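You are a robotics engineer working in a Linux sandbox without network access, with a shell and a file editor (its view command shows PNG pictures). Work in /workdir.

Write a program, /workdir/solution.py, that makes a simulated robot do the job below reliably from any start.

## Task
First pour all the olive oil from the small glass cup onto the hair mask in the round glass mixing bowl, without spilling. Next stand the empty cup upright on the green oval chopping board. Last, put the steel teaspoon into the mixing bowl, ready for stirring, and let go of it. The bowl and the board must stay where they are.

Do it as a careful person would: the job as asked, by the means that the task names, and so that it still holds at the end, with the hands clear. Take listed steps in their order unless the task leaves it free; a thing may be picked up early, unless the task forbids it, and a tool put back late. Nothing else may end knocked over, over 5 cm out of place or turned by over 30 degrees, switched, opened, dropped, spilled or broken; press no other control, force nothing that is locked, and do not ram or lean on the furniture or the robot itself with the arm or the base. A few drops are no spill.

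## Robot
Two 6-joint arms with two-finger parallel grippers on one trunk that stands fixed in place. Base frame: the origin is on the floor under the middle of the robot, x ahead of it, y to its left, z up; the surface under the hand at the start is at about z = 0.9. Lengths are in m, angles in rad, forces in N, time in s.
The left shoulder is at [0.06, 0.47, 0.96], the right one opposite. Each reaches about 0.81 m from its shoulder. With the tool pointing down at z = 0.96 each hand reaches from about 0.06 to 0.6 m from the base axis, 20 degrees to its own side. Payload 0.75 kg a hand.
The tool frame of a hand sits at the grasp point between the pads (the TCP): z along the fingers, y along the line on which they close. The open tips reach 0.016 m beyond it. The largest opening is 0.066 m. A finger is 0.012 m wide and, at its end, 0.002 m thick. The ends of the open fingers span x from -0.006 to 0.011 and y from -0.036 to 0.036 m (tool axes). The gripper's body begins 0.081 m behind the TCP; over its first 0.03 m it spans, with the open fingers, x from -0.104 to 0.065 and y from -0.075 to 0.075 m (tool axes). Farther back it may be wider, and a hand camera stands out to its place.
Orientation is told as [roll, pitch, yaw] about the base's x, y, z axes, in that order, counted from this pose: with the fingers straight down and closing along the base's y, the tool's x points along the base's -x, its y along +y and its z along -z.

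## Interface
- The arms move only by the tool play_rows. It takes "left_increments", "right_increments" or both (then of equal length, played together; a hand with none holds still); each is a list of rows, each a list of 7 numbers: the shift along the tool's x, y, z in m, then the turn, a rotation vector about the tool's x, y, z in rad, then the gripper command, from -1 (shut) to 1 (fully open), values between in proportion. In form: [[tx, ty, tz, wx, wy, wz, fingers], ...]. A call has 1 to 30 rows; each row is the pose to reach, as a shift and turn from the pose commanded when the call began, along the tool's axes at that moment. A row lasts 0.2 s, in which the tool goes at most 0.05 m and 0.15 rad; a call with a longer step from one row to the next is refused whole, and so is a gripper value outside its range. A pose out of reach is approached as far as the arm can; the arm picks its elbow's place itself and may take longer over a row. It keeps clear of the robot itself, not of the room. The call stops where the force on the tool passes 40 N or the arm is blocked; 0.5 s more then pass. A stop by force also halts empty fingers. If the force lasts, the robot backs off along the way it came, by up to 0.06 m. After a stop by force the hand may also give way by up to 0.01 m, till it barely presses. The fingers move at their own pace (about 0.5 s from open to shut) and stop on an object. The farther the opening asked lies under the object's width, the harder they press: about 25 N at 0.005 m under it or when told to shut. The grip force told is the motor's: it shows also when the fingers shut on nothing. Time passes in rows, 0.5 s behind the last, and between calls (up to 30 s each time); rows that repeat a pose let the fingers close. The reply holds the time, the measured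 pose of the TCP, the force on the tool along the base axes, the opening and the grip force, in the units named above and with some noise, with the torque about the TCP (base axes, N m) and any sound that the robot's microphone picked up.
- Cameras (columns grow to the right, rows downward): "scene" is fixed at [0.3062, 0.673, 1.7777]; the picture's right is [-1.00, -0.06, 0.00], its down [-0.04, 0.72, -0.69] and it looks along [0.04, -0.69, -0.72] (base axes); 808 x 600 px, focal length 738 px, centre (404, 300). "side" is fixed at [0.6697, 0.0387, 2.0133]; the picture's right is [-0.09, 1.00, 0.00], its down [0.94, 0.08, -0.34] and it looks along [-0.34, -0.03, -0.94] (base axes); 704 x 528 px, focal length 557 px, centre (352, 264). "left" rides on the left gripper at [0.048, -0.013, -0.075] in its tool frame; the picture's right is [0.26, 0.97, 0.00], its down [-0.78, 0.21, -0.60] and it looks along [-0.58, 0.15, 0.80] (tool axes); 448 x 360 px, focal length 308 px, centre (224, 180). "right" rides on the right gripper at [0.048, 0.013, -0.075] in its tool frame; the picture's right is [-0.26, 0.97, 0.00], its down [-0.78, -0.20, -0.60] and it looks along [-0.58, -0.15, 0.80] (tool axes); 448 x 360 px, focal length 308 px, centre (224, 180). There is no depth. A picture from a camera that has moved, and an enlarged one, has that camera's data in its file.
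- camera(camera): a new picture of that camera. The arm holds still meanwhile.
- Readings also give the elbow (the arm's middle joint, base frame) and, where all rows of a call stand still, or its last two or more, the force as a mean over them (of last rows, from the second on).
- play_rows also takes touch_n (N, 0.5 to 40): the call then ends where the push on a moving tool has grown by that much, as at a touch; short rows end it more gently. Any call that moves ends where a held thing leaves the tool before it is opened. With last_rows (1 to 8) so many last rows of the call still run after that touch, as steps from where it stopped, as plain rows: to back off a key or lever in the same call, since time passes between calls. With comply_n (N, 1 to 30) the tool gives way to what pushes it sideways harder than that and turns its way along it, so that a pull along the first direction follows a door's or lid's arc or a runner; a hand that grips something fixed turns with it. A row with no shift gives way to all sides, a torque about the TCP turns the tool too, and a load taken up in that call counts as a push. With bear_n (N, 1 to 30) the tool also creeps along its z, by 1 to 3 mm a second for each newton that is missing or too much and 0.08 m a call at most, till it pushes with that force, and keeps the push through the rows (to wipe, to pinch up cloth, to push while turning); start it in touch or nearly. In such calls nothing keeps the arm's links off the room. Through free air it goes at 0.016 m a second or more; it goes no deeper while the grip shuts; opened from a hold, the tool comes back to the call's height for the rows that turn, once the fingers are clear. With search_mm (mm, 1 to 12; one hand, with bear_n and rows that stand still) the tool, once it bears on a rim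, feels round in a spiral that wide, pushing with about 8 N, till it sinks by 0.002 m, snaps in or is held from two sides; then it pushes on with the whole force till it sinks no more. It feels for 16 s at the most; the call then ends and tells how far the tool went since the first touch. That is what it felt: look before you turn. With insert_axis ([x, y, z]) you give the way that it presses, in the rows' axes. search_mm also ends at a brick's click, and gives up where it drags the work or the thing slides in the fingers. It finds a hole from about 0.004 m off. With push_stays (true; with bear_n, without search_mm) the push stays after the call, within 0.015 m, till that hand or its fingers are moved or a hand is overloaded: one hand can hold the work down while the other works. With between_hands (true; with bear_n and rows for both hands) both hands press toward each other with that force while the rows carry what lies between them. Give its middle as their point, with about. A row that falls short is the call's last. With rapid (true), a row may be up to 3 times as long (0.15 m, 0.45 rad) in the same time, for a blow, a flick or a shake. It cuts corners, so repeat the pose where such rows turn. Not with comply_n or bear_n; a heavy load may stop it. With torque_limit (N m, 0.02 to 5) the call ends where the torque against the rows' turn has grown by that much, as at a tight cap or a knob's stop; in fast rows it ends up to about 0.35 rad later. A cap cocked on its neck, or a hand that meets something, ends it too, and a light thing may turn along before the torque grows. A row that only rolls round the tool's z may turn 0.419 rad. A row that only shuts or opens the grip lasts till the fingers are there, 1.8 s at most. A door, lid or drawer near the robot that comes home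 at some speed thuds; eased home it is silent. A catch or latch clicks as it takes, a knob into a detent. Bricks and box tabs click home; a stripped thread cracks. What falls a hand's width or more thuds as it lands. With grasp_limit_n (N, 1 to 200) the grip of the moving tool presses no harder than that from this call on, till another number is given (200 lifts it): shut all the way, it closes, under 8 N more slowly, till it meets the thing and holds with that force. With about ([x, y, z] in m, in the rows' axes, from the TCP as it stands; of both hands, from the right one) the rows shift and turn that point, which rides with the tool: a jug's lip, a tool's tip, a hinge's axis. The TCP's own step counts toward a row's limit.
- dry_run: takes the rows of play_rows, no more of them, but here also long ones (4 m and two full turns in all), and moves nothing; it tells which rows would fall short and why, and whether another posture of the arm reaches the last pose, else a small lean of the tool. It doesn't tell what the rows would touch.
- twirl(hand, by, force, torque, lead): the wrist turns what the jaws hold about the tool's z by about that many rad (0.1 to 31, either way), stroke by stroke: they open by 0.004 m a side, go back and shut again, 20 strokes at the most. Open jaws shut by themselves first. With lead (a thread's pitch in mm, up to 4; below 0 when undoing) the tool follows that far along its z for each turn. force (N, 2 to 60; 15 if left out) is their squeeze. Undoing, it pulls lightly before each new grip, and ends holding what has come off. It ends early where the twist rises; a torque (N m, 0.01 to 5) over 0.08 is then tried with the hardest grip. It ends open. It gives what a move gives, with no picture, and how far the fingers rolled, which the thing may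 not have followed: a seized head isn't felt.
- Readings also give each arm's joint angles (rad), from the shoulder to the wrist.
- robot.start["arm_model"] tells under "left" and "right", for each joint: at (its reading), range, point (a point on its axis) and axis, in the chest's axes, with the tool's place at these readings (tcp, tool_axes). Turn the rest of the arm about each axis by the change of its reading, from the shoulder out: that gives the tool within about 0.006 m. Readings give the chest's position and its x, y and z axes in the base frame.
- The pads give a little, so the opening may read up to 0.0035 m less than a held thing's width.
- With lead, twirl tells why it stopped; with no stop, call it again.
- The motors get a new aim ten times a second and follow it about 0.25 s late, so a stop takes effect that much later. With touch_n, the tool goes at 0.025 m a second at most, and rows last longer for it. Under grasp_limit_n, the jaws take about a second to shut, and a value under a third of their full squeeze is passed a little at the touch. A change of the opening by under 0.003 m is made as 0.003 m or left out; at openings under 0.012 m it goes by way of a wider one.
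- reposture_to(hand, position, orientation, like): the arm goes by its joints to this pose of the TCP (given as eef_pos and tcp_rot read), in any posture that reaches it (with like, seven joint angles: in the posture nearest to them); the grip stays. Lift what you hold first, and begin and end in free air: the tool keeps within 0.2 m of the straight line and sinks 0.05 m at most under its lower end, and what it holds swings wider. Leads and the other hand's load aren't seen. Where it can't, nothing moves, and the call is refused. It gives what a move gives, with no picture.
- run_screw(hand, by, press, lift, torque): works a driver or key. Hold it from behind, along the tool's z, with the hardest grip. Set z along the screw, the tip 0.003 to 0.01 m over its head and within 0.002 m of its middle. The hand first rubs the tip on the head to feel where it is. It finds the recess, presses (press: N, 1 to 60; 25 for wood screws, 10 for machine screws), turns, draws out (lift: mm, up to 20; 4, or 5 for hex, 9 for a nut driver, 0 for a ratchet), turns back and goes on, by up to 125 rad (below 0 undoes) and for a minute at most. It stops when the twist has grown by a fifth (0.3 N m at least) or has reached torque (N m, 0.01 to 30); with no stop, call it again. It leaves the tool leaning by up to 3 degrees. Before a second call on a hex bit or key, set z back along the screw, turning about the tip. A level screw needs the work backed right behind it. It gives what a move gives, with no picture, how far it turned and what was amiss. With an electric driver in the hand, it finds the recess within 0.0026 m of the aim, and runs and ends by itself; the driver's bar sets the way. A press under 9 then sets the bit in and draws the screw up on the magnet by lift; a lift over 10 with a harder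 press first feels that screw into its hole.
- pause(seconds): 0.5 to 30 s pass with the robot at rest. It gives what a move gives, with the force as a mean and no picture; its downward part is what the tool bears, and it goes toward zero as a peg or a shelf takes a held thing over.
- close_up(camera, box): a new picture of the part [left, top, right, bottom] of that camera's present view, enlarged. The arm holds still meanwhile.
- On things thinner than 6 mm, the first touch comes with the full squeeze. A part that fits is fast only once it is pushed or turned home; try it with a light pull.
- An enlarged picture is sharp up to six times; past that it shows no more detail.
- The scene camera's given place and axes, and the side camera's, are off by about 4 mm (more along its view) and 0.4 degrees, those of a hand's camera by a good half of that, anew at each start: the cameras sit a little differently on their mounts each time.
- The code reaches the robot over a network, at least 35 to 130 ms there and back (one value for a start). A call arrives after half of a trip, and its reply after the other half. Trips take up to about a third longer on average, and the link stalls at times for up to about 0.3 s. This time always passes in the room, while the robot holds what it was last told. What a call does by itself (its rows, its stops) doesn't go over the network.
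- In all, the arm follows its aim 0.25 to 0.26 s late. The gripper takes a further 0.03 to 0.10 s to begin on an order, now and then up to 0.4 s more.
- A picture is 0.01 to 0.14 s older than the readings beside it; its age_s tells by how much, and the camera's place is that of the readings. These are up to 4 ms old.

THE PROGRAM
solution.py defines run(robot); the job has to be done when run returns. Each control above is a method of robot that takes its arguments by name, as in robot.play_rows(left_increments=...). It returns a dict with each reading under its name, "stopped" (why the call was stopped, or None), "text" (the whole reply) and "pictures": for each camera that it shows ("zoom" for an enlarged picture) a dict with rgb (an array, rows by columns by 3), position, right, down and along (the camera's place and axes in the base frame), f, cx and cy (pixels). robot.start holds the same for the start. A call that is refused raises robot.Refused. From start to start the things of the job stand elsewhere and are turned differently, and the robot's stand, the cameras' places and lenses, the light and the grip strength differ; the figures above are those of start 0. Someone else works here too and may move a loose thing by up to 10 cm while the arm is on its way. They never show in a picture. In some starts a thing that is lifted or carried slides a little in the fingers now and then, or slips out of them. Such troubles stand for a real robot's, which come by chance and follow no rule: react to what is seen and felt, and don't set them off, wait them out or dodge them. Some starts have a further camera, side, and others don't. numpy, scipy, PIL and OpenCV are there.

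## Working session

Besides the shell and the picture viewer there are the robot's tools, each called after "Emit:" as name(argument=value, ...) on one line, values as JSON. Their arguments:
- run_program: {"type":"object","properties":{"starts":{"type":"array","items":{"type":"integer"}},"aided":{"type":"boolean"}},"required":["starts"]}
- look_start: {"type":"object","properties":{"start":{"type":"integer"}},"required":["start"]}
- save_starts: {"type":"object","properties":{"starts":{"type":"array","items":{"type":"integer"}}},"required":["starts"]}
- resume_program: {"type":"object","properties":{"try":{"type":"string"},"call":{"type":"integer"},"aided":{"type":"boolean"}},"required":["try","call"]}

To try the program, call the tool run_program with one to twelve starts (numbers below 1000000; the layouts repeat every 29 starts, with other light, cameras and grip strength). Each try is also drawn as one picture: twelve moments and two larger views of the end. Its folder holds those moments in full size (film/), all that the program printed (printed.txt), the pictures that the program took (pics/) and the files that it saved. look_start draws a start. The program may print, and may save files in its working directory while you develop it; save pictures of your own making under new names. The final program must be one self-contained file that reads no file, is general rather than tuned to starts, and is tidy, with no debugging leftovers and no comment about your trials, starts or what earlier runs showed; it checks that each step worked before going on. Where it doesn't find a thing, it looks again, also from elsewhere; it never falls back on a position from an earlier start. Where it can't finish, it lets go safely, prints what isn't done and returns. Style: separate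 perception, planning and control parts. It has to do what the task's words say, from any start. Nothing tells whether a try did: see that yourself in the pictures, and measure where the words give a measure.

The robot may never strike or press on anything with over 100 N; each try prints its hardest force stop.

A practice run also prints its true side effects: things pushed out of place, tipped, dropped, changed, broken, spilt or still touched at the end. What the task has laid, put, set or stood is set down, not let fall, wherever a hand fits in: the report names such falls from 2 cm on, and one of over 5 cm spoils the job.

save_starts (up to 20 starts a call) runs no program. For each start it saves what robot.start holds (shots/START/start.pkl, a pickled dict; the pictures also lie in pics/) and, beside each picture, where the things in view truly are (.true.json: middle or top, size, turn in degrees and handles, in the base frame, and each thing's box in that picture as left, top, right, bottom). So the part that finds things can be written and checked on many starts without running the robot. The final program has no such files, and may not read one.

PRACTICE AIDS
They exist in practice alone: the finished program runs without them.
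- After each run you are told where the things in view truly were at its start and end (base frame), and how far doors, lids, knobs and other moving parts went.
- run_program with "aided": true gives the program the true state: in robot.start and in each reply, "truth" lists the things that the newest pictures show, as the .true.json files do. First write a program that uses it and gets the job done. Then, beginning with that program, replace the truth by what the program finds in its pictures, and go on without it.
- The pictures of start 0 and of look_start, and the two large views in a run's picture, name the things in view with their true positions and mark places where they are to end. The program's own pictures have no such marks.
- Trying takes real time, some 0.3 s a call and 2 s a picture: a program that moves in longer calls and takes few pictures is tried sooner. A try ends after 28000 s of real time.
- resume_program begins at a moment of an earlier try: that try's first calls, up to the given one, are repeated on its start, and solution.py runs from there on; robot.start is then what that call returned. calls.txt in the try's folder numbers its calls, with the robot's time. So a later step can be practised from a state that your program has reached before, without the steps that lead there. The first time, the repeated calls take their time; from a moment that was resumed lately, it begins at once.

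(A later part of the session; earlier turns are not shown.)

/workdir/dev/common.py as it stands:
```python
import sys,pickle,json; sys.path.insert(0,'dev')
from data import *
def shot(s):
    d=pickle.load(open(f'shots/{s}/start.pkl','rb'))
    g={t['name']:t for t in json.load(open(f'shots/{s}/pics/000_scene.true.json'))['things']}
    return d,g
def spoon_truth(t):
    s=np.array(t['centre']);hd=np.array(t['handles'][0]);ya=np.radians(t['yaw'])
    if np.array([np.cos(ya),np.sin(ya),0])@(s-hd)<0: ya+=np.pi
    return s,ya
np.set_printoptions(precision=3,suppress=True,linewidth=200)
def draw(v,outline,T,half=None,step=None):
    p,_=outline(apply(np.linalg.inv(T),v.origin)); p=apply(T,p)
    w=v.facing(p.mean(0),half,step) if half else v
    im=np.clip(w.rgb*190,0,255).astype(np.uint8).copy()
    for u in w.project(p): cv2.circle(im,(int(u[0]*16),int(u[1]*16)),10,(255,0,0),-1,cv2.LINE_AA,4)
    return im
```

```bash
cd /workdir; cat src/c_planning.py src/d_control.py
```

```text
# ======================================================================================
# Planning: poses and paths that the arm reaches and that keep clear of things.
# A hold is the pose of the held thing in the tool frame.
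# ======================================================================================

class Trouble(Exception):
    """A step did not go as planned."""


class Missing(Trouble):
    """Trying the step again would not help."""


class Kinematics:
    """Closed form model of an arm. Its joints: waist, upper arm and forearm elevation, roll, bend, twist."""

    def __init__(self, model, chest):
        points = np.array(model["point"]) + chest
        self.shoulder = points[1]
        self.upper = np.linalg.norm(points[3] - points[1])
        self.fore = np.linalg.norm(points[5] - points[3])
        self.hand = np.linalg.norm(np.array(model["tcp"]) + chest - points[5])

    def wrist(self, poses):
        return poses[..., :3, 3] - self.hand * poses[..., :3, 2] - self.shoulder

    def slack(self, poses):
        return self.upper + self.fore - np.linalg.norm(self.wrist(poses), axis=-1)

    def joints(self, poses):
        x, y, z = np.moveaxis(self.wrist(poses), -1, 0)
        out, span = np.hypot(x, y), np.sqrt(x * x + y * y + z * z)
        cosine = (self.upper ** 2 + span ** 2 - self.fore ** 2) / (2 * self.upper * span)
        upper = np.arctan2(z, out) + np.arccos(np.clip(cosine, -1, 1))
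        fore = np.arctan2(z - self.upper * np.sin(upper), out - self.upper * np.cos(upper))
        waist = np.arctan2(y, x)
        forearm = Rotation.from_euler("ZY", np.column_stack([waist.ravel(), -fore.ravel()])).as_matrix()
        R = np.swapaxes(forearm.reshape(*waist.shape, 3, 3), -1, -2) @ poses[..., :3, :3]
        roll, twist = np.arctan2(R[..., 1, 2], -R[..., 2, 2]), np.arctan2(R[..., 0, 1], -R[..., 0, 0])
        return np.stack([waist, upper, fore, roll, np.arccos(np.clip(R[..., 0, 2], -1, 1)), twist], -1)

    def tool(self, joints):
        waist, upper, fore, roll, bend, twist = joints
        forearm = Rotation.from_euler("ZY", [waist, -fore]).as_matrix()
        R = forearm @ Rotation.from_euler("XYZ", [roll, bend + np.pi / 2, twist]).as_matrix()
        elbow = self.shoulder + self.upper * (np.cos(upper) * heading(waist) + np.sin(upper) * UP)
        return pose(R, elbow + self.fore * forearm[:, 0] + self.hand * R[:, 2])

    def room(self, paths):
        """How far each pose of the paths is from the arm's limits: 1 and more is easy, under 0 is beyond them."""
        q, slack = self.joints(paths), self.slack(paths)
        jump = np.abs(np.diff(q, axis=-2, prepend=q[..., :1, :])).max(-1)
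        return np.min([(slack - 0.004) / 0.035, (q[..., 1] - 0.17) / 0.1, (3.03 - np.abs(q[..., 3])) / 0.3,
                       (q[..., 4] - 0.15) / 0.35, (2.18 - q[..., 4]) / 0.15, (3.03 - np.abs(q[..., 5])) / 0.1,
                       (2.0 - jump) / 0.5], axis=0)


def block(xs, ys, zs):
    return np.array(list(product(xs, ys, zs)), float)


HAND = np.vstack([block([0], [-0.02, 0.02], [0.016]),
                  block([-0.012, 0.012], [-0.034, 0.034], [-0.02]),
                  block([-0.02, 0.02], [-0.046, 0.046], [-0.05]),
                  block([-0.04, 0, 0.035], np.linspace(-0.075, 0.075, 7), [-0.081, -0.13]),
                  block([-0.104, -0.07], [-0.025, 0.025], [-0.081, -0.13]),
                  block([0.035, 0.065], [-0.035, 0, 0.035], [-0.066, -0.09, -0.115]),
                  circle(0.04, -0.17, 8), circle(0.04, -0.23, 8)])
BODIES = {"cup": np.vstack([circle(CUP_FOOT, 0, 12), circle(CUP_RIM, CUP_HEIGHT, 12)]),
          "spoon": np.column_stack([SPOON_X, np.zeros(len(SPOON_X)), SPOON_Z])}
# Things to keep clear of, as upright tubes: inner radius, outer radius, height.
TUBES = {"bowl": [(0.072, 0.085, BOWL_HEIGHT), (-1, 0.085, MASK_LEVEL)],
         "cup": [(-1, 0.04, CUP_HEIGHT + BOARD_HEIGHT)],
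         "jug": [(-1, 0.11, 0.225)]}

# The height of a thing's point to look at, and the camera's distance from it.
LOOKS = {"bowl": (0.06, 0.28), "cup": (0.04, 0.22), "spoon": (0, 0.26), "board": (0, 0.34)}

Hold = namedtuple("Hold", "name pose")

RIM_PINCH_DEPTH, RIM_PINCH_RADIUS = 0.004, 0.035
CUP_LIP = np.array([0, -CUP_RIM, CUP_HEIGHT])
POUR_TILTS = np.radians(np.arange(25, 116, 5))
POUR_GAP = 0.025
SPOON_GRIP = np.array([-0.022, 0, 0.016])
SPOON_TIP = np.array([0.062, 0, 0.004])
SPOON_SLOPE, SPOON_LEAN = np.radians([46, 40])


def hand_axes(azimuth, pitch):
    """Fingers pointing down, then pitched towards the azimuth; they close across it."""
    return turn(azimuth * UP) @ turn([0, -pitch, 0]) @ DOWN_AXES


def rim_pinch(pitch):
    """The tool's pose, in the cup's frame, when it pinches the wall on the cup's +y side."""
    return pose(turn([-CUP_FLARE, 0, 0]) @ hand_axes(0, pitch), [0, RIM_PINCH_RADIUS, CUP_HEIGHT - RIM_PINCH_DEPTH])


class Planner:
    """Chooses the motions of one arm among the things whose places are known."""

    def __init__(self, kinematics, places):
        self.kin, self.places = kinematics, places

    def azimuth(self, place):
        return bearing(place[:3, 3] - self.kin.shoulder)

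    def clearance(self, paths, points, ignore):
        world = points @ np.swapaxes(paths[..., :3, :3], -1, -2) + paths[..., None, :3, 3]
        gaps = [] if "counter" in ignore else [world[..., 2] - TABLE_Z]
        for name, tubes in TUBES.items():
            if name in self.places and name not in ignore:
                r = np.linalg.norm(world[..., :2] - self.places[name][:2, 3], axis=-1)
                for inner, outer, height in tubes:
                    aside, above = np.maximum(r - outer, inner - r), world[..., 2] - TABLE_Z - height
                    outside = np.hypot(np.maximum(aside, 0), np.maximum(above, 0))
                    gaps.append(outside + np.minimum(np.maximum(aside, above), 0))
        return np.min(gaps, axis=0).min(-1) if gaps else np.ones(paths.shape[:-2])

    def cheapest(self, what, options, margin=0.04, hold=None, ignore=()):
        """Of options (cost, path, result), the result whose path is cheap, easy for the arm and clear of things."""
        costs, paths, results = zip(*options)
        paths, points = np.array(paths), HAND
        if hold:
            points, ignore = np.vstack([HAND, apply(hold.pose, BODIES[hold.name])]), (*ignore, hold.name)
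        room = np.array([self.kin.room(paths), self.clearance(paths, points, ignore) / margin]).min(-1)
        costs = costs + 4 * (np.maximum(1 - room, 0) ** 2).sum(0) + np.where(room.min(0) < 0, np.inf, 0)
        if np.isinf(costs.min()):
            raise Trouble(f"no free way to {what}")
        return results[costs.argmin()]

    def above(self, start, height):
        """The pose this much higher, drawn towards the shoulder where the arm would be too short for it."""
        poses = [shifted(start, height * UP - draw * heading(self.azimuth(start))) for draw in np.linspace(0, 0.08, 9)]
        return next((T for T in poses if self.kin.slack(T) > 0.02), poses[-1])

    def transit(self, start, goal, hold=None):
        """A path by the joints, arched upwards as far as needed."""
        a, b = self.kin.joints(np.array([start, goal]))
        options = []
        for arch in (0, 0.1, 0.2, 0.35, 0.5):
            lift = np.array([0, arch, arch, 0, 0, 0])
            path = [self.kin.tool(a + s * (b - a) + np.sin(np.pi * s) * lift) for s in np.linspace(0, 1, 25)[1:-1]]
            options.append((arch, path[2:-2], path + [goal]))
        return self.cheapest("move the hand", options, 0.05, hold)

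    def look(self, place, name, hold):
        """A tool pose whose camera has the named thing at the place in view, clear of the fingers."""
        height, reach = LOOKS[name]
        options = []
        for yaw, pitch, far in product((0, -0.4, 0.4), (0.1, 0.3, 0.45, 0.6, 0.8), (1, 0.85)):
            sight = np.array([0.048, 0, -0.075]) + far * reach * np.array([-0.39, 0, 0.92])
            T = pinned(hand_axes(self.azimuth(place) + yaw, pitch), sight, place[:3, 3] + height * UP)
            options.append((abs(yaw) + abs(pitch - 0.3) + 3 * (1 - far), [T], T))
        return self.cheapest("look from above", options, 0.06, hold)

    def cup_pinch(self, cup, bowl):
        """The pinch, in the cup's frame, and the direction to come from, such that the bowl stays in reach."""
        options = []
        for yaw, pitch in product(np.linspace(-0.9, 0.9, 13), np.radians([32, 38, 44])):
            azimuth, pinch = self.azimuth(cup) + yaw, rim_pinch(pitch)
            grasp = pose(turn(azimuth * UP), cup[:3, 3]) @ pinch
            pouring = pour_pose(bowl, Hold("cup", inverse(pinch)), self.azimuth(bowl) - 0.4, POUR_TILTS[0], 0.02)
            path = [grasp, shifted(grasp, 0.06 * UP), shifted(grasp, -0.1 * grasp[:3, 2])]
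            strain = max(0, 0.7 - self.kin.room(np.array([pouring]))[0])
            options.append((0.5 * abs(yaw) + pitch + 2 * strain, path, (pinch, azimuth)))
        return self.cheapest("reach the cup", options, 0.025, ignore=("cup", "counter"))

    def pour(self, bowl, hold):
        """The tool's poses from the first to the last tilt of the cup over the bowl."""
        options = []
        for yaw, short in product(np.linspace(-1.2, 0.6, 13), np.linspace(0, 0.04, 5)):
            path = [pour_pose(bowl, hold, self.azimuth(bowl) + yaw, tilt, short) for tilt in POUR_TILTS]
            options.append((0.3 * abs(yaw + 0.3) + 1000 * short ** 2, path, path))
        return self.cheapest("pour", options, 0.03, hold, ignore=("bowl",))

    def carry(self, start, goal, hold):
        """A path on which the held thing goes over everything in between and is not tilted on the way."""
        options = []
        for rise, draw in product((0, 0.03, 0.06, 0.09, 0.12), (0, 0.04, 0.08)):
            top = max(start[2, 3], goal[2, 3])
            path = []
            for s in np.linspace(0, 1, 25)[1:]:
                T, arch = blend(start, goal, s), np.sin(np.pi * s) ** 0.5 if s < 1 else 0
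                inward = -heading(self.azimuth(T))
                path.append(shifted(T, arch * (min(rise, top + 0.03 - T[2, 3]) * UP + draw * inward)))
            options.append((2 * rise + 4 * draw, path[2:-2], path))
        return self.cheapest(f"carry the {hold.name}", options, 0.03, hold, ignore=("counter",))

    def set_down(self, spot, hold):
        """The tool's pose with the held cup upright on the spot."""
        options = []
        for yaw in np.linspace(-1.2, 1.2, 17):
            T = pose(turn((self.azimuth(spot) + yaw) * UP), spot[:3, 3]) @ inverse(hold.pose)
            path = [shifted(T, -0.02 * UP), shifted(T, 0.09 * UP)]
            options.append((0.3 * abs(yaw + 0.4), path, T))
        return self.cheapest("set the cup down", options, 0.03, hold, ignore=("counter",))

    def spoon_pinch(self, spoon):
        """The tool's pose, in the spoon's frame, when it pinches the handle with its camera on the head's side."""
        options = []
        for yaw, pitch in product(np.linspace(-0.24, 0.24, 7), (-0.3, -0.15, 0, 0.15, 0.3)):
            pinch = pinned(hand_axes(np.pi + yaw, pitch), [0, 0, SPOON_GRIP[2]], SPOON_GRIP * [1, 1, 0])
            grasp = spoon @ pinch
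            options.append((2 * abs(yaw) + 3 * abs(pitch), [grasp, shifted(grasp, 0.1 * UP)], pinch))
        return self.cheapest("reach the spoon", options, 0.025, ignore=("counter",))

    def spoon_azimuth(self, bowl, hold):
        """The direction in which the spoon's handle is to lean on the bowl's rim."""
        options = []
        for yaw in np.linspace(-1.2, 1.2, 17):
            T = spoon_rest(bowl, self.azimuth(bowl) + yaw) @ inverse(hold.pose)
            path = [T, over_bowl(T, self.azimuth(bowl) + yaw, 0.04), over_bowl(T, self.azimuth(bowl) + yaw, 0.1)]
            options.append((0.3 * abs(yaw), path, self.azimuth(bowl) + yaw))
        return self.cheapest("put the spoon in", options, 0.03, hold, ignore=("counter", "bowl"))


def pour_pose(bowl, hold, azimuth, tilt, short):
    """The tool's pose with the cup tilted sideways, its lip over the bowl's middle or this much short of it."""
    R = turn(azimuth * UP) @ turn([tilt, 0, 0])
    lip = apply(bowl, BOWL_HEIGHT * UP) + turn(azimuth * UP) @ [-short, -0.008, 0]
    T = pinned(R, CUP_LIP, lip) @ inverse(hold.pose)
    lowest = apply(T, np.vstack([HAND, apply(hold.pose, BODIES["cup"])]))[:, 2].min()
    return shifted(T, (lip[2] + POUR_GAP - lowest) * UP)


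def over_bowl(rest, azimuth, height):
    """A pose on the spoon's way down into the bowl, which leads away from the rim."""
    return shifted(rest, height * (UP - 0.3 * heading(azimuth)))


def spoon_rest(bowl, azimuth, slope=SPOON_SLOPE):
    """The spoon's pose with its tip on the bowl's floor and its handle just over the rim."""
    R = turn((azimuth + np.pi) * UP) @ turn([0, slope, 0])
    return bowl @ pinned(R, SPOON_TIP, (BOWL_FLOOR + 0.005) * UP)


# ======================================================================================
# Control: one arm. Its soft joints trail the aim, so moves carry the present lag along.
# ======================================================================================

FULL_OPENING = 0.066
THINNEST_HOLD = 0.001
PROBE_STEP = 0.0035
ROW_TIME = 0.2


class Arm:
    def __init__(self, robot, side, places):
        self.robot, self.side, self.reply = robot, side, robot.start
        self.plan = Planner(Kinematics(robot.start["arm_model"][side], robot.start["chest position"]), places)
        self.home = pose(DOWN_AXES, self.plan.kin.shoulder + [0.24, 0, 0.2])
        self.aim, self.opening = self.tool, FULL_OPENING
        self.hold = self.pickup = None

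    @property
    def tool(self):
        R = Rotation.from_euler("xyz", self.reply[f"{self.side}_tcp_rot"]).as_matrix() @ DOWN_AXES
        return pose(R, self.reply[f"{self.side}_eef_pos"])

    @property
    def width(self):
        return self.reply[f"{self.side}_grip_width"]

    def view(self):
        return View(self.robot.camera(camera=self.side)["pictures"][self.side])

    def play(self, aims):
        """Goes through the aims, one a row, and notices when it is stopped or loses its load."""
        for first in range(0, len(aims), 30):
            batch, grip = aims[first:first + 30], 2 * self.opening / FULL_OPENING - 1
            steps = [inverse(self.aim) @ T for T in batch]
            rows = [[*D[:3, 3].tolist(), *turn_vector(D[:3, :3]).tolist(), grip] for D in steps]
            try:
                self.reply = self.robot.play_rows(**{f"{self.side}_increments": rows})
            except self.robot.Refused as refusal:
                raise Trouble(f"a move was refused: {refusal}") from refusal
            halted = self.reply["stopped"] or "out of reach" in self.reply["text"]
            self.aim = self.tool if halted else batch[-1]
            if self.hold and (self.width < THINNEST_HOLD or "left the tool" in (self.reply["stopped"] or "")):
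                name, self.hold = self.hold.name, None
                self.plan.places[name] = pose(np.eye(3), [*self.tool[:2, 3], TABLE_Z])
                raise Trouble(f"the {name} slipped out of the fingers")
            if halted:
                raise Trouble(self.reply["stopped"] or "a pose was out of reach")

    def follow(self, path, speed=0.1, rate=0.5, keep_lag=True):
        """Follows the poses, starting and ending gently."""
        lag, twist = self.aim[:3, 3] - self.tool[:3, 3], self.aim[:3, :3] @ self.tool[:3, :3].T
        if keep_lag and np.linalg.norm(lag) < 0.04:
            path = [pose(twist @ T[:3, :3], T[:3, 3] + lag) for T in path]
        path = [self.aim, *path]
        times = np.cumsum([0] + [max(distance(A, B) / speed, angle(A, B) / rate, 1e-6) for A, B in zip(path, path[1:])])
        s = np.linspace(0, 1, int(times[-1] * 1.5 / ROW_TIME) + 2)[1:]
        marks = np.interp(s * s * (3 - 2 * s) * times[-1], times, np.arange(len(path)))
        legs = np.minimum(marks.astype(int), len(path) - 2)
        self.play([blend(path[i], path[i + 1], mark - i) for i, mark in zip(legs, marks)])

    def reach(self, goal, speed=0.08, tolerance=0.002, tries=4):
        """Goes straight to the goal and corrects until the readings agree with it."""
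        for _ in range(tries):
            if distance(self.tool, goal) < tolerance and angle(self.tool, goal) < 0.025:
                break
            self.follow([goal], speed)

    def rise(self, height):
        self.reach(self.plan.above(self.tool, height), 0.06, 0.008, 2)

    def travel(self, goal):
        self.follow(self.plan.transit(self.tool, goal, self.hold), 0.12 if self.hold else 0.2, 0.7, keep_lag=False)

    def carry(self, goal):
        self.follow(self.plan.carry(self.tool, goal, self.hold))

    def touch_down(self, free, depth):
        """Sinks by free, then in small steps until the hand stays behind; it then rests there lightly."""
        self.follow([shifted(self.tool, -free * UP)], 0.04)
        lags = [self.aim[2, 3] - self.tool[2, 3]]
        for _ in range(int(depth / PROBE_STEP)):
            self.play([shifted(self.aim, -PROBE_STEP * share * UP) for share in (0.5, 1)])
            lags.append(self.aim[2, 3] - self.tool[2, 3])
            if len(lags) > 2 and lags[-2] - lags[-1] > 0.8 * PROBE_STEP:
                self.play([shifted(self.aim, (lags[-3] - lags[-1]) * UP)])
                return
        raise Trouble("no support was felt under the hand")

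    def grasp(self, hold, widest):
        self.opening = 0
        self.play([self.aim] * 5)
        if not THINNEST_HOLD < self.width < widest:
            raise Trouble(f"the fingers did not close on the {hold.name} as they should")
        self.hold, self.pickup = hold, self.tool

    def release(self, opening):
        if self.hold:
            self.plan.places[self.hold.name] = self.tool @ self.hold.pose
        self.hold, self.opening = None, opening
        self.play([self.aim] * 5)
```

```bash
cd /workdir; cat src/e_task.py; cat dev/devwrap.py dev/build.sh dev/rep.py dev/show.py
```

```text
# ======================================================================================
# The job
# ======================================================================================

TRIES = 5
CUP_OPENING, SPOON_OPENING = 0.036, 0.032


class Job:
    def __init__(self, robot):
        self.robot, self.places, self.sightings = robot, {}, {}
        self.left, self.right = Arm(robot, "left", self.places), Arm(robot, "right", self.places)
        self.cameras = [name for name in ("scene", "side") if name in robot.start["pictures"]]
        self.tipped = False

    # ---- Looking

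    def fixed_views(self):
        return {name: View(self.robot.camera(camera=name)["pictures"][name]) for name in self.cameras}

    def survey(self, *kinds):
        """Updates the places of those things that the fixed cameras show."""
        views = self.fixed_views()
        for kind in kinds:
            found = {camera: find(view, kind, FIXED_SPREAD) for camera, view in views.items()}
            found = {camera: sighting for camera, sighting in found.items() if sighting}
            if found:
                self.sightings[kind.name] = {camera: sighting.pose for camera, sighting in found.items()}
                self.places[kind.name] = max(found.values(), key=lambda s: s.merit).pose
        if "jug" not in self.places and "bowl" in self.places:
            jug = find_jug(views.values(), [self.places[name] for name in ("bowl", "cup") if name in self.places])
            if jug is not None:
                self.places["jug"] = jug

    def bowl_shift(self):
        """How far the bowl has been moved since the last survey, each fixed camera compared with itself."""
        before, views, shifts = self.sightings.get("bowl", {}), self.fixed_views(), []
        for camera, place in before.items():
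            stayed = fit_outline(views[camera], BOWL, place, FIXED_SPREAD)
            shifts.append((stayed.score * stayed.seen + 0.02, stayed.pose[:3, 3] - place[:3, 3]))
            sighting = find(views[camera], BOWL, FIXED_SPREAD, place)
            if sighting:
                moved = fit_outline(views[camera], BOWL, sighting.pose, FIXED_SPREAD)
                shifts.append((moved.score * moved.seen, moved.pose[:3, 3] - place[:3, 3]))
        shift = max(shifts, key=lambda s: s[0])[1] * [1, 1, 0] if shifts else np.zeros(3)
        if np.linalg.norm(shift) < 0.012:
            return None
        self.sightings["bowl"] = {camera: shifted(place, shift) for camera, place in before.items()}
        self.places["bowl"] = shifted(self.places["bowl"], shift)
        return shift

    def spots(self, arm, kind):
        """Where to look for a thing: where it was, where the fixed cameras see it now, then all over the counter."""
        if kind.name in self.places:
            yield self.places[kind.name]
        if kind.patch:
            if not arm.hold:
                arm.travel(arm.home)
            self.survey(kind)
            if kind.name in self.places:
                yield self.places[kind.name]
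        side = np.sign(arm.home[1, 3])
        for y, x in product((0.2, 0.05, 0.35, -0.1, 0.5), (0.38, 0.52)):
            yield pose(np.eye(3), [x, side * y, TABLE_Z])

    def look_at(self, arm, kind, spot):
        """The pose of the thing near the spot as the hand's camera shows it, or None."""
        spot = pose(np.eye(3), [*spot[:2, 3], TABLE_Z])
        try:
            goal = arm.plan.look(spot, kind.name, arm.hold)
        except Trouble:
            return None
        arm.opening = arm.opening if arm.hold else FULL_OPENING
        arm.travel(goal)
        view = arm.view()
        sighting = find(view, kind, HAND_SPREAD, spot)
        if not sighting and kind is CUP:
            sighting = find(view, EMPTY_CUP, HAND_SPREAD, spot)
        return sighting.pose if sighting else None

    def sight(self, arm, kind):
        """The thing's pose, measured by the hand's camera with the thing in the middle of its view."""
        for spot in self.spots(arm, kind):
            place = self.look_at(arm, kind, spot)
            if place is not None and distance(place, spot) > 0.05:
                place = self.look_at(arm, kind, place)
            if place is not None:
                self.places[kind.name] = place
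                return place
        raise Missing(f"the {kind.name} was not found")

    def recheck(self, arm, kind, guess, spread, pivot=None):
        place = confirm(arm.view(), kind, guess, spread, pivot)
        if place is None:
            raise Trouble(f"the {kind.name} is not where it was expected")
        return place

    # ---- The cup

    def take_cup(self):
        arm = self.left
        cup = self.sight(arm, EMPTY_CUP if self.tipped else CUP)
        pinch, azimuth = arm.plan.cup_pinch(cup, self.places["bowl"])
        cup = upright(cup, CUP_HEIGHT, azimuth)
        backward = 0.2 * UP - (cup @ pinch)[:3, 2]
        arm.opening = CUP_OPENING
        arm.travel(shifted(cup @ pinch, 0.09 * backward))
        for back, spread in ((0.05, HAND_SPREAD), (0, CLOSE_SPREAD)):
            arm.reach(shifted(cup @ pinch, back * backward), 0.05, 0.003)
            cup = self.recheck(arm, CUP, cup, (*spread[:3], 0.02, 0.02, 0.001))
        arm.reach(cup @ pinch, 0.03)
        arm.grasp(Hold("cup", inverse(pinch)), 0.014)
        arm.rise(0.04)
        self.check_cup()

    def check_cup(self):
        arm = self.left
        view = arm.view()
        fit_outline(view, CUP, arm.tool @ arm.hold.pose, HELD_SPREAD, arm.tool)
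        return view

    def tip_cup(self, bowl):
        arm = self.left
        for _ in range(TRIES):
            path = arm.plan.pour(bowl, arm.hold)
            arm.carry(path[0])
            arm.reach(path[0], 0.05, 0.006, 2)
            shift = self.bowl_shift()
            if shift is None:
                break
            bowl = shifted(bowl, shift)
        else:
            raise Trouble("the bowl does not stay in one place")
        self.check_cup()
        for first in range(1, len(path), 3):
            arm.follow(path[first:first + 3], rate=0.3)
        self.tipped = True
        self.robot.pause(seconds=6)
        arm.rise(0.025)
        arm.follow([shifted(T, 0.01 * UP) for T in path[-2:len(path) // 3:-1]])

    def bring_cup_over_board(self):
        arm = self.left
        rest = arm.plan.set_down(shifted(self.places["board"], BOARD_HEIGHT * UP), arm.hold)
        if distance(arm.tool, rest) > 0.08:
            arm.carry(shifted(rest, 0.06 * UP))
        arm.reach(shifted(rest, 0.04 * UP), 0.05, 0.006, 2)

    def pour_oil(self):
        arm = self.left
        self.survey(BOWL, BOARD, *([] if self.tipped else [CUP]))
        if "board" not in self.places:
            self.sight(arm, BOARD)
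        if not arm.hold:
            self.bowl_for_pouring = upright(self.sight(arm, BOWL), BOWL_HEIGHT)
            self.take_cup()
        for _ in range(3):
            if self.tipped and oil_share(self.check_cup(), arm.tool @ arm.hold.pose) < 0.15:
                return
            self.tip_cup(self.bowl_for_pouring)
            self.survey(BOARD)
            self.bring_cup_over_board()
        raise Missing("oil stays in the cup")

    def stand_cup(self):
        arm = self.left
        if not arm.hold:
            self.take_cup()
        self.bring_cup_over_board()
        arm.touch_down(0.016, 0.06)
        arm.release(CUP_OPENING)
        arm.rise(0.06)
        cup = self.sight(arm, EMPTY_CUP)
        arm.travel(arm.home)
        self.survey(BOARD)
        x, y, _ = apply(inverse(self.places["board"]), apply(cup, CUP_HEIGHT * UP))
        if cup[2, 2] < np.cos(0.25) or not oval(0.075, 0.065)(x, y):
            raise Trouble("the cup does not stand in the middle of the board")

    # ---- The spoon

    def take_spoon(self):
        arm = self.right
        spoon = upright(self.sight(arm, SPOON))
        pinch = arm.plan.spoon_pinch(spoon)
        arm.travel(shifted(spoon @ pinch, 0.11 * UP + 0.06 * spoon[:3, 0]))
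        spoon = upright(self.recheck(arm, SPOON, spoon, HAND_SPREAD))
        arm.opening = SPOON_OPENING
        arm.follow([shifted(spoon @ pinch, 0.07 * UP)], 0.08)
        arm.reach(shifted(spoon @ pinch, 0.035 * UP), 0.05, 0.004)
        spoon = upright(self.recheck(arm, SPOON, spoon, CLOSE_SPREAD))
        arm.reach(shifted(spoon @ pinch, 0.024 * UP), 0.03, 0.003, 2)
        arm.touch_down(0.013, 0.035)
        self.recheck(arm, SPOON, spoon, CLOSE_SPREAD)
        arm.grasp(Hold("spoon", inverse(pinch)), 0.012)
        arm.view()
        arm.rise(0.08)

    def put_spoon(self):
        arm = self.right
        self.survey(BOWL, *([] if arm.hold else [SPOON]))
        bowl = upright(self.sight(arm, BOWL), BOWL_HEIGHT, 0)
        if not arm.hold:
            self.take_spoon()
        azimuth = arm.plan.spoon_azimuth(bowl, arm.hold)
        rest = spoon_rest(bowl, azimuth) @ inverse(arm.hold.pose)
        arm.travel(over_bowl(rest, azimuth, 0.1))
        if self.bowl_shift() is not None:
            raise Trouble("the bowl has been moved")
        arm.reach(over_bowl(rest, azimuth, 0.04), 0.05, 0.004, 3)
        bowl = blend(bowl, upright(self.recheck(arm, BOWL, bowl, CLOSE_SPREAD), BOWL_HEIGHT, 0), 0.5)
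        arm.reach(spoon_rest(bowl, azimuth) @ inverse(arm.hold.pose), 0.03, 0.003, 2)
        arm.view()
        arm.release(0.024)
        arm.rise(0.07)
        self.check_spoon(azimuth)
        arm.travel(arm.home)

    def check_spoon(self, azimuth):
        arm = self.right
        arm.opening = FULL_OPENING
        arm.travel(arm.plan.look(shifted(self.places["bowl"], 0.04 * heading(azimuth)), "bowl", None))
        leaning = spoon_rest(upright(self.places["bowl"], BOWL_HEIGHT, 0), azimuth, SPOON_LEAN)
        self.recheck(arm, HANDLE, leaning, (0.008, 0.008, 0.005, 0.08, 0.08, 0.12))

    # ---- Going on and giving up

    def step_back(self, arm):
        """Frees an empty hand from whatever it is at, and lifts the hand."""
        try:
            if not arm.hold and arm.opening < SPOON_OPENING:
                arm.release(SPOON_OPENING)
            if arm.tool[2, 3] < TABLE_Z + 0.13:
                arm.rise(0.07)
        except Trouble:
            pass

    def attempt(self, step, arm):
        """Does the step, beginning anew after a mishap. Gives None, or the reason why it stays undone."""
        for _ in range(TRIES):
            try:
                return step()
            except Missing as missing:
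                return missing
            except Trouble as trouble:
                reason = trouble
                self.step_back(arm)
        return reason

    def put_back(self, arm):
        """Sets a held thing down where it was taken, and takes the hand away."""
        if arm.hold:
            arm.carry(shifted(arm.pickup, 0.04 * UP))
            arm.touch_down(0.016, 0.08)
            arm.release(CUP_OPENING)
            arm.rise(0.07)
        if distance(arm.tool, arm.home) > 0.04:
            arm.travel(arm.home)


def run(robot):
    job = Job(robot)
    steps = [("pour the oil onto the hair mask", job.pour_oil, job.left),
             ("stand the cup on the board", job.stand_cup, job.left),
             ("put the teaspoon into the bowl", job.put_spoon, job.right)]
    for arm in (job.right, job.left):
        job.attempt(lambda: job.put_back(arm), arm)
    for number, (_, step, arm) in enumerate(steps):
        reason = job.attempt(step, arm)
        if reason:
            job.attempt(lambda: job.put_back(arm), arm)
            print(f"Not done ({reason}): " + "; ".join(name for name, _, _ in steps[number:]))
            return
    print("Done: the oil is poured, the cup stands on the board, the teaspoon is in the bowl.")


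# ---- dev wrapper
import pickle, sys, traceback
np.set_printoptions(precision=4, suppress=True, linewidth=200)
LOG = []
HIDE_SIDE = False
class Logged:
    def __init__(self, robot):
        self._r = robot; self.start = dict(robot.start); self.Refused = robot.Refused
        self._add("start", {}, robot.start)
        if HIDE_SIDE: self.start["pictures"] = {k: v for k, v in robot.start["pictures"].items() if k != "side"}
    def _add(self, name, kw, r):
        e = {k: v for k, v in r.items() if k not in ("pictures", "text")}
        e["pictures"] = {c: {k: v for k, v in p.items() if k != "rgb"} for c, p in r["pictures"].items()}
        st = [f for f in traceback.extract_stack()[:-2] if f.filename.endswith("solution.py")]
        e["call"], e["kw"], e["text"], e["fits"], e["notes"] = name, kw, r["text"], [], []
        e["where"] = [f"{f.name}:{f.lineno}" for f in st]
        LOG.append(e)
    def __getattr__(self, name):
        def f(**kw):
            r = getattr(self._r, name)(**kw); self._add(name, kw, r); return r
        return f
_fit, _run, _play, _Tinit = fit_outline, run, Arm.play, Trouble.__init__
def fit_outline(view, kind, guess, spread, pivot=None):
    f = _fit(view, kind, guess, spread, pivot)
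    LOG[-1]["fits"].append(dict(kind=kind.name, guess=guess, spread=spread, pose=f.pose, score=f.score, seen=f.seen, origin=view.origin))
    return f
_oil = oil_share
def oil_share(view, cup):
    x = _oil(view, cup); LOG[-1]["notes"].append("oil %.2f" % x); return x
def _p(self, aims, **o):
    try: return _play(self, aims, **o)
    finally: LOG[-1].update(side=self.side, aim=self.aim, hold=self.hold and tuple(self.hold), places=dict(self.plan.places))
Arm.play = _p
def _t(self, *a):
    _Tinit(self, *a); LOG[-1]["notes"].append(str(a[0])); print("trouble at", len(LOG) - 1, str(a[0])[:100])
Trouble.__init__ = _t
def run(robot):
    try: _run(Logged(robot))
    finally: pickle.dump(LOG, open("log.pkl", "wb"))
#!/bin/bash
# build.sh final | dev | noside
cd /workdir
cat src/[a-e]_*.py > solution.py
[ "$1" != final ] && cat dev/devwrap.py >> solution.py
[ "$1" = noside ] && sed -i 's/^HIDE_SIDE = False/HIDE_SIDE = True/' solution.py
python3 -c "exec(open('solution.py').read())" && wc -l solution.py
import sys
for f in 'a_geometry b_perception c_planning'.split(): exec(open(f'src/{f}.py').read())
exec(open('dev/common.py').read())
NAMES={'cup':'small glass cup','bowl':'glass mixing bowl','board':'oval chopping board','spoon':'teaspoon'}
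def tool(r,side): return pose(Rotation.from_euler('xyz',r[side+'_tcp_rot']).as_matrix()@DOWN_AXES,r[side+'_eef_pos'])
def mm(v): return '['+' '.join('%d'%round(x*1000) for x in v)+']'
def tr(e,k):
    for t in e.get('truth',[]) or []:
        if t['name']==NAMES[k]: return t
def where(e): return '>'.join(w.split(':')[0] for w in e['where'] if w.split(':')[0] not in('run','play','_p','follow','view','f','<listcomp>','attempt','fixed_views'))
if __name__=='__main__':
    run=sys.argv[1]; lo,hi=(int(sys.argv[2]),int(sys.argv[3])) if len(sys.argv)>2 else (0,9999)
    L=pickle.load(open(f'runs/{run}/log.pkl','rb'))
    for i,e in enumerate(L):
        if not lo<=i<=hi: continue
        o=f"{i} {where(e)[-34:]} {e['kw'].get('camera','')}"
        if 'side' in e:
            s=e['side']; T=tool(e,s); o+=f" t{e['t']:.0f} {mm(T[:3,3])} lag{mm(e['aim'][:3,3]-T[:3,3])} w{e[s+'_grip_width']*1000:.1f} Fz{e[s+'_contact_force'][2]:.0f}"+(' STOP' if e['stopped'] else '')
            t=tr(e,'cup' if s=='left' else 'spoon')
            if t: o+=f" | {mm(t['centre'])} tilt {t['tilt']} z{mm(t['foot_top_z'])}"
        for f in e['fits']:
            if f['score']<.09 and len(e['fits'])>1: continue
            d=f['pose']@inverse(f['guess']); c={'cup':[0,0,.051],'bowl':[0,0,.07],'spoon':[0,0,0]}[f['kind']]
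            o+=f" {{{f['kind']} {f['score']:.2f} {f['seen']:.2f} {mm(apply(f['pose'],c))} d{mm(apply(f['pose'],c)-apply(f['guess'],c))} r{np.degrees(turn_vector(d[:3,:3])).round().astype(int)}}}"
        print(o,*e['notes'])
import sys
exec(open('dev/rep.py').read().split("if __name__")[0])
KINDS={'cup':CUP,'bowl':BOWL,'spoon':SPOON}
# show.py cols width run:i,j,k run:...
ims=[];lab=[]
for a in sys.argv[3:]:
    run,idx=a.split(':'); L=load('runs/'+run)
    for i in map(int,idx.split(',')):
        e=L[i]
        for c,p in e['pictures'].items():
            v=View(p); im=p['rgb'].copy(); sc=''
            fits=[f for x in L[i:i+2] for f in x['fits'] if np.allclose(f['origin'],v.origin)] if c in('scene','side') else e['fits']
            for f in fits:
                if f['score']<.09 and len(fits)>1: continue
                pts,_=KINDS[f['kind']].outline(apply(inverse(f['pose']),v.origin)); sc+=' %.2f'%f['score']
                for u in v.project(apply(f['pose'],pts)):
                    if abs(u).max()<2000: cv2.circle(im,(int(u[0]*16),int(u[1]*16)),16,(255,0,0),-1,cv2.LINE_AA,4)
            if c in('scene','side'):
                u=v.project(np.array([.44,-.05,.95])).astype(int); im=im[max(0,u[1]-140):u[1]+140,max(0,u[0]-175):u[0]+175]
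            ims.append(im); lab.append(f"{run[-7:]} {i}{sc}")
grid(ims,int(sys.argv[1]),int(sys.argv[2]),labels=lab)
```

```bash
cd /workdir; python3 dev/rep.py 009_start0 62 200 | cut -c1-260
```

```text
62 put_spoon>take_spoon>sight>look_at right {spoon 0.28 1.00 [455 -368 904] d[-12 -1 4] r[ 0 -4 -3]} {spoon 0.11 1.00 [539 -374 913] d[0 -2 13] r[-3 -1  2]} {spoon 0.16 0.60 [377 -362 907] d[-12 -2 7] r[1 0 3]}
63 put_spoon>take_spoon>travel  t107 [491 -374 1030] lag[1 0 1] w66.0 Fz-5 | [443 -383 907] tilt 0 z[900 914]
64 put_spoon>take_spoon>recheck right {spoon 0.31 1.00 [448 -369 898] d[-7 -1 -6] r[ 1 -2  1]}
65 put_spoon>take_spoon  t109 [431 -368 977] lag[-3 2 8] w32.0 Fz3 | [443 -383 907] tilt 0 z[900 914]
66 put_spoon>take_spoon>reach  t111 [426 -365 950] lag[-2 0 7] w32.0 Fz2 | [443 -383 907] tilt 0 z[900 914]
67 put_spoon>take_spoon>recheck right {spoon 0.34 0.58 [442 -373 898] d[-6 -4 0] r[ 0  0 -1]}
68 put_spoon>take_spoon>reach  t113 [419 -369 937] lag[-1 0 7] w32.0 Fz1 | [443 -383 907] tilt 0 z[900 914]
69 put_spoon>take_spoon>touch_down  t114 [418 -370 929] lag[0 0 3] w32.0 Fz3 | [443 -383 907] tilt 0 z[900 914]
70 put_spoon>take_spoon>touch_down  t115 [419 -370 927] lag[-1 0 1] w32.0 Fz4 | [443 -383 907] tilt 0 z[900 914]
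71 put_spoon>take_spoon>touch_down  t116 [419 -370 925] lag[-1 0 0] w32.0 Fz5 | [443 -383 907] tilt 0 z[900 914]
72 put_spoon>take_spoon>touch_down  t117 [419 -370 924] lag[-1 0 -3] w32.0 Fz6 | [443 -383 907] tilt 0 z[900 914]
73 put_spoon>take_spoon>touch_down  t118 [420 -370 922] lag[-1 0 -4] w32.0 Fz8 | [443 -383 907] tilt 0 z[900 914]
74 put_spoon>take_spoon>touch_down  t118 [420 -370 919] lag[-2 0 -5] w32.0 Fz8 | [443 -383 907] tilt 0 z[900 914]
75 put_spoon>take_spoon>touch_down  t120 [420 -369 918] lag[-2 0 -7] w31.5 Fz17 | [443 -383 907] tilt 0 z[900 914]
76 put_spoon>take_spoon>touch_down  t120 [420 -370 918] lag[-2 0 -4] w31.5 Fz10 | [443 -383 907] tilt 0 z[900 914]
77 put_spoon>take_spoon>recheck right {spoon 0.31 0.60 [439 -376 896] d[-3 -3 -2] r[0 0 0]}
78 put_spoon>take_spoon>grasp  t122 [420 -369 918] lag[-2 0 -4] w6.0 Fz3 | [444 -378 907] tilt 9 z[898 917]
79 put_spoon>take_spoon right
80 put_spoon>take_spoon>rise>reach  t125 [417 -371 982] lag[2 1 12] w6.0 Fz-10 | [440 -381 971] tilt 10 z[960 983]
81 put_spoon>take_spoon>rise>reach  t126 [421 -370 996] lag[1 2 14] w6.0 Fz-8 | [445 -379 986] tilt 9 z[976 996]
82 put_spoon>travel  t132 [429 -49 1089] lag[0 3 7] w6.0 Fz-6 | [428 -61 1054] tilt 40 z[1003 1105]
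83 put_spoon>bowl_shift scene
84 put_spoon>bowl_shift side {bowl 0.16 0.94 [439 -80 970] d[1 -1 0] r[0 0 1]} {bowl 0.16 0.94 [439 -81 970] d[0 -2 0] r[0 0 0]} {bowl 0.16 0.94 [440 -81 969] d[0 -1 -1] r[0 0 1]} {bowl 0.19 0.71 [429 -82 972] d[2 1 0] r[0 0 3]} {bowl 0.19 0.71 [428 -82 970] d
85 put_spoon>reach  t136 [443 -31 1044] lag[-1 1 -1] w6.0 Fz8 | [441 -41 1008] tilt 43 z[955 1060]
86 put_spoon>reach  t137 [441 -32 1035] lag[0 1 -1] w6.0 Fz6 | [438 -42 1000] tilt 42 z[948 1052]
87 put_spoon>recheck right {bowl 0.10 0.14 [420 -66 982] d[3 -5 -5] r[-1  0  1]} the bowl is not where it was expected
88 put_spoon>survey scene
89 put_spoon>survey side {bowl 0.15 0.75 [438 -78 971] d[1 -5 1] r[0 0 0]} {bowl 0.17 0.69 [427 -83 971] d[-6 -2 1] r[0 0 0]}
90 put_spoon>sight>look_at>travel  t143 [358 -159 1116] lag[2 0 0] w6.0 Fz-7 | [351 -182 1096] tilt 13 z[1073 1119]
91 put_spoon>sight>look_at right {bowl 0.22 0.67 [416 -63 989] d[1 -10 19] r[4 0 1]}
92 put_spoon>travel  t146 [431 -50 1098] lag[-1 2 0] w6.0 Fz7 | [430 -61 1063] tilt 42 z[1011 1115]
93 put_spoon>bowl_shift scene
94 put_spoon>bowl_shift side {bowl 0.16 0.96 [439 -80 971] d[1 -2 0] r[0 0 2]} {bowl 0.16 0.96 [439 -80 971] d[0 -2 1] r[0 0 2]} {bowl 0.16 0.96 [439 -80 970] d[0 -1 0] r[0 0 1]} {bowl 0.19 0.72 [427 -83 971] d[0 0 0] r[0 0 1]} {bowl 0.19 0.72 [428 -83 971] d[
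95 put_spoon>reach  t150 [440 -33 1038] lag[0 0 0] w6.0 Fz7 | [438 -44 1003] tilt 42 z[951 1055]
96 put_spoon>recheck right {bowl 0.09 0.14 [418 -69 984] d[2 -6 -5] r[0 0 0]} the bowl is not where it was expected
97 put_spoon>survey scene
98 put_spoon>survey side {bowl 0.14 0.76 [439 -78 971] d[2 -5 1] r[0 0 0]} {bowl 0.18 0.70 [427 -83 972] d[-6 -2 2] r[0 0 1]}
99 put_spoon>sight>look_at>travel  t156 [358 -159 1115] lag[2 0 2] w6.3 Fz-8 | [352 -182 1094] tilt 13 z[1071 1117]
100 put_spoon>sight>look_at right {bowl 0.23 0.66 [416 -63 989] d[1 -10 19] r[ 4 -1  1]}
101 put_spoon>travel  t158 [430 -50 1099] lag[-1 2 -1] w6.3 Fz8 | [430 -61 1063] tilt 44 z[1009 1117]
102 put_spoon>bowl_shift scene
103 put_spoon>bowl_shift side {bowl 0.16 0.95 [438 -78 971] d[0 0 0] r[0 0 0]} {bowl 0.16 0.96 [438 -80 970] d[-1 -3 0] r[0 0 0]} {bowl 0.16 0.96 [439 -80 971] d[0 0 0] r[0 0 2]} {bowl 0.19 0.72 [427 -83 972] d[0 0 0] r[ 0  0 -1]} {bowl 0.18 0.74 [428 -83 971]
104 put_spoon>reach  t163 [440 -34 1037] lag[0 1 -1] w6.3 Fz7 | [438 -44 1001] tilt 44 z[947 1055]
105 put_spoon>recheck right {bowl 0.10 0.14 [417 -68 983] d[1 -5 -5] r[0 0 0]} the bowl is not where it was expected
106 put_spoon>survey scene
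107 put_spoon>survey side {bowl 0.15 0.76 [439 -78 972] d[2 -5 2] r[0 0 0]} {bowl 0.18 0.69 [427 -83 972] d[-6 -2 2] r[0 0 0]}
108 put_spoon>sight>look_at>travel  t168 [358 -159 1113] lag[3 0 4] w6.3 Fz-12 | [352 -182 1092] tilt 15 z[1067 1117]
109 put_spoon>sight>look_at right {bowl 0.23 0.64 [417 -63 986] d[1 -14 16] r[5 0 0]}
110 put_spoon>travel  t171 [431 -50 1095] lag[-1 2 -1] w6.0 Fz6 | [432 -60 1060] tilt 47 z[1003 1117]
111 put_spoon>bowl_shift scene
112 put_spoon>bowl_shift side {bowl 0.15 0.95 [438 -78 972] d[0 0 0] r[0 0 0]} {bowl 0.16 0.95 [438 -80 970] d[-1 -3 0] r[0 0 0]} {bowl 0.15 0.95 [438 -79 971] d[0 1 1] r[0 0 0]} {bowl 0.19 0.72 [427 -83 972] d[0 0 0] r[0 0 0]} {bowl 0.18 0.71 [428 -83 971] d[
113 put_spoon>reach  t176 [442 -33 1035] lag[-1 0 -1] w6.0 Fz8 | [442 -41 999] tilt 48 z[942 1056]
114 put_spoon>recheck right {bowl 0.10 0.14 [419 -68 983] d[2 -5 -3] r[0 0 0]} the bowl is not where it was expected
115 put_spoon>survey scene
116 put_spoon>survey side {bowl 0.15 0.74 [439 -79 971] d[2 -6 1] r[0 0 0]} {bowl 0.18 0.69 [427 -83 972] d[-6 -2 2] r[0 0 0]}
117 put_spoon>sight>look_at>travel  t182 [359 -159 1115] lag[2 0 1] w6.0 Fz-10 | [354 -181 1093] tilt 19 z[1063 1123]
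118 put_spoon>sight>look_at right {bowl 0.23 0.66 [417 -64 987] d[0 -14 17] r[5 0 3]}
119 put_spoon>travel  t184 [430 -50 1096] lag[-1 1 0] w6.0 Fz6 | [431 -59 1060] tilt 48 z[1003 1117]
120 put_spoon>bowl_shift scene
121 put_spoon>bowl_shift side {bowl 0.15 0.95 [438 -80 971] d[-1 -1 0] r[0 0 0]} {bowl 0.15 0.95 [438 -81 970] d[-2 -3 0] r[0 0 1]} {bowl 0.16 0.95 [438 -82 969] d[0 -1 -1] r[0 0 0]} {bowl 0.19 0.72 [427 -83 972] d[0 0 0] r[0 0 0]} {bowl 0.18 0.72 [427 -83 971
122 put_spoon>reach  t189 [441 -35 1036] lag[0 1 -1] w6.0 Fz7 | [441 -43 1000] tilt 48 z[942 1057]
123 put_spoon>recheck right {bowl 0.10 0.16 [420 -66 982] d[4 -2 -5] r[-1 -1  1]} the bowl is not where it was expected
124 <lambda>>put_back>carry  t196 [383 -356 979] lag[2 0 -1] w0.0 Fz0 | [354 -347 957] tilt 99 z[893 1021] the spoon slipped out of the fingers
125 step_back>release  t198 [384 -357 977] lag[1 1 1] w32.0 Fz-5 | [351 -356 954] tilt 106 z[892 1016]
126 step_back>rise>reach  t200 [386 -356 1036] lag[-1 1 11] w32.0 Fz-9 | [394 -362 907] tilt 18 z[896 919]
127 step_back>rise>reach  t201 [384 -358 1047] lag[-1 1 11] w32.0 Fz-10 | [394 -362 907] tilt 18 z[896 919]
128 <lambda>>put_back>travel 
129 <lambda>>put_back>travel  t208 [302 -470 1154] lag[-2 0 6] w32.0 Fz-5 | [394 -362 907] tilt 18 z[896 919]
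```

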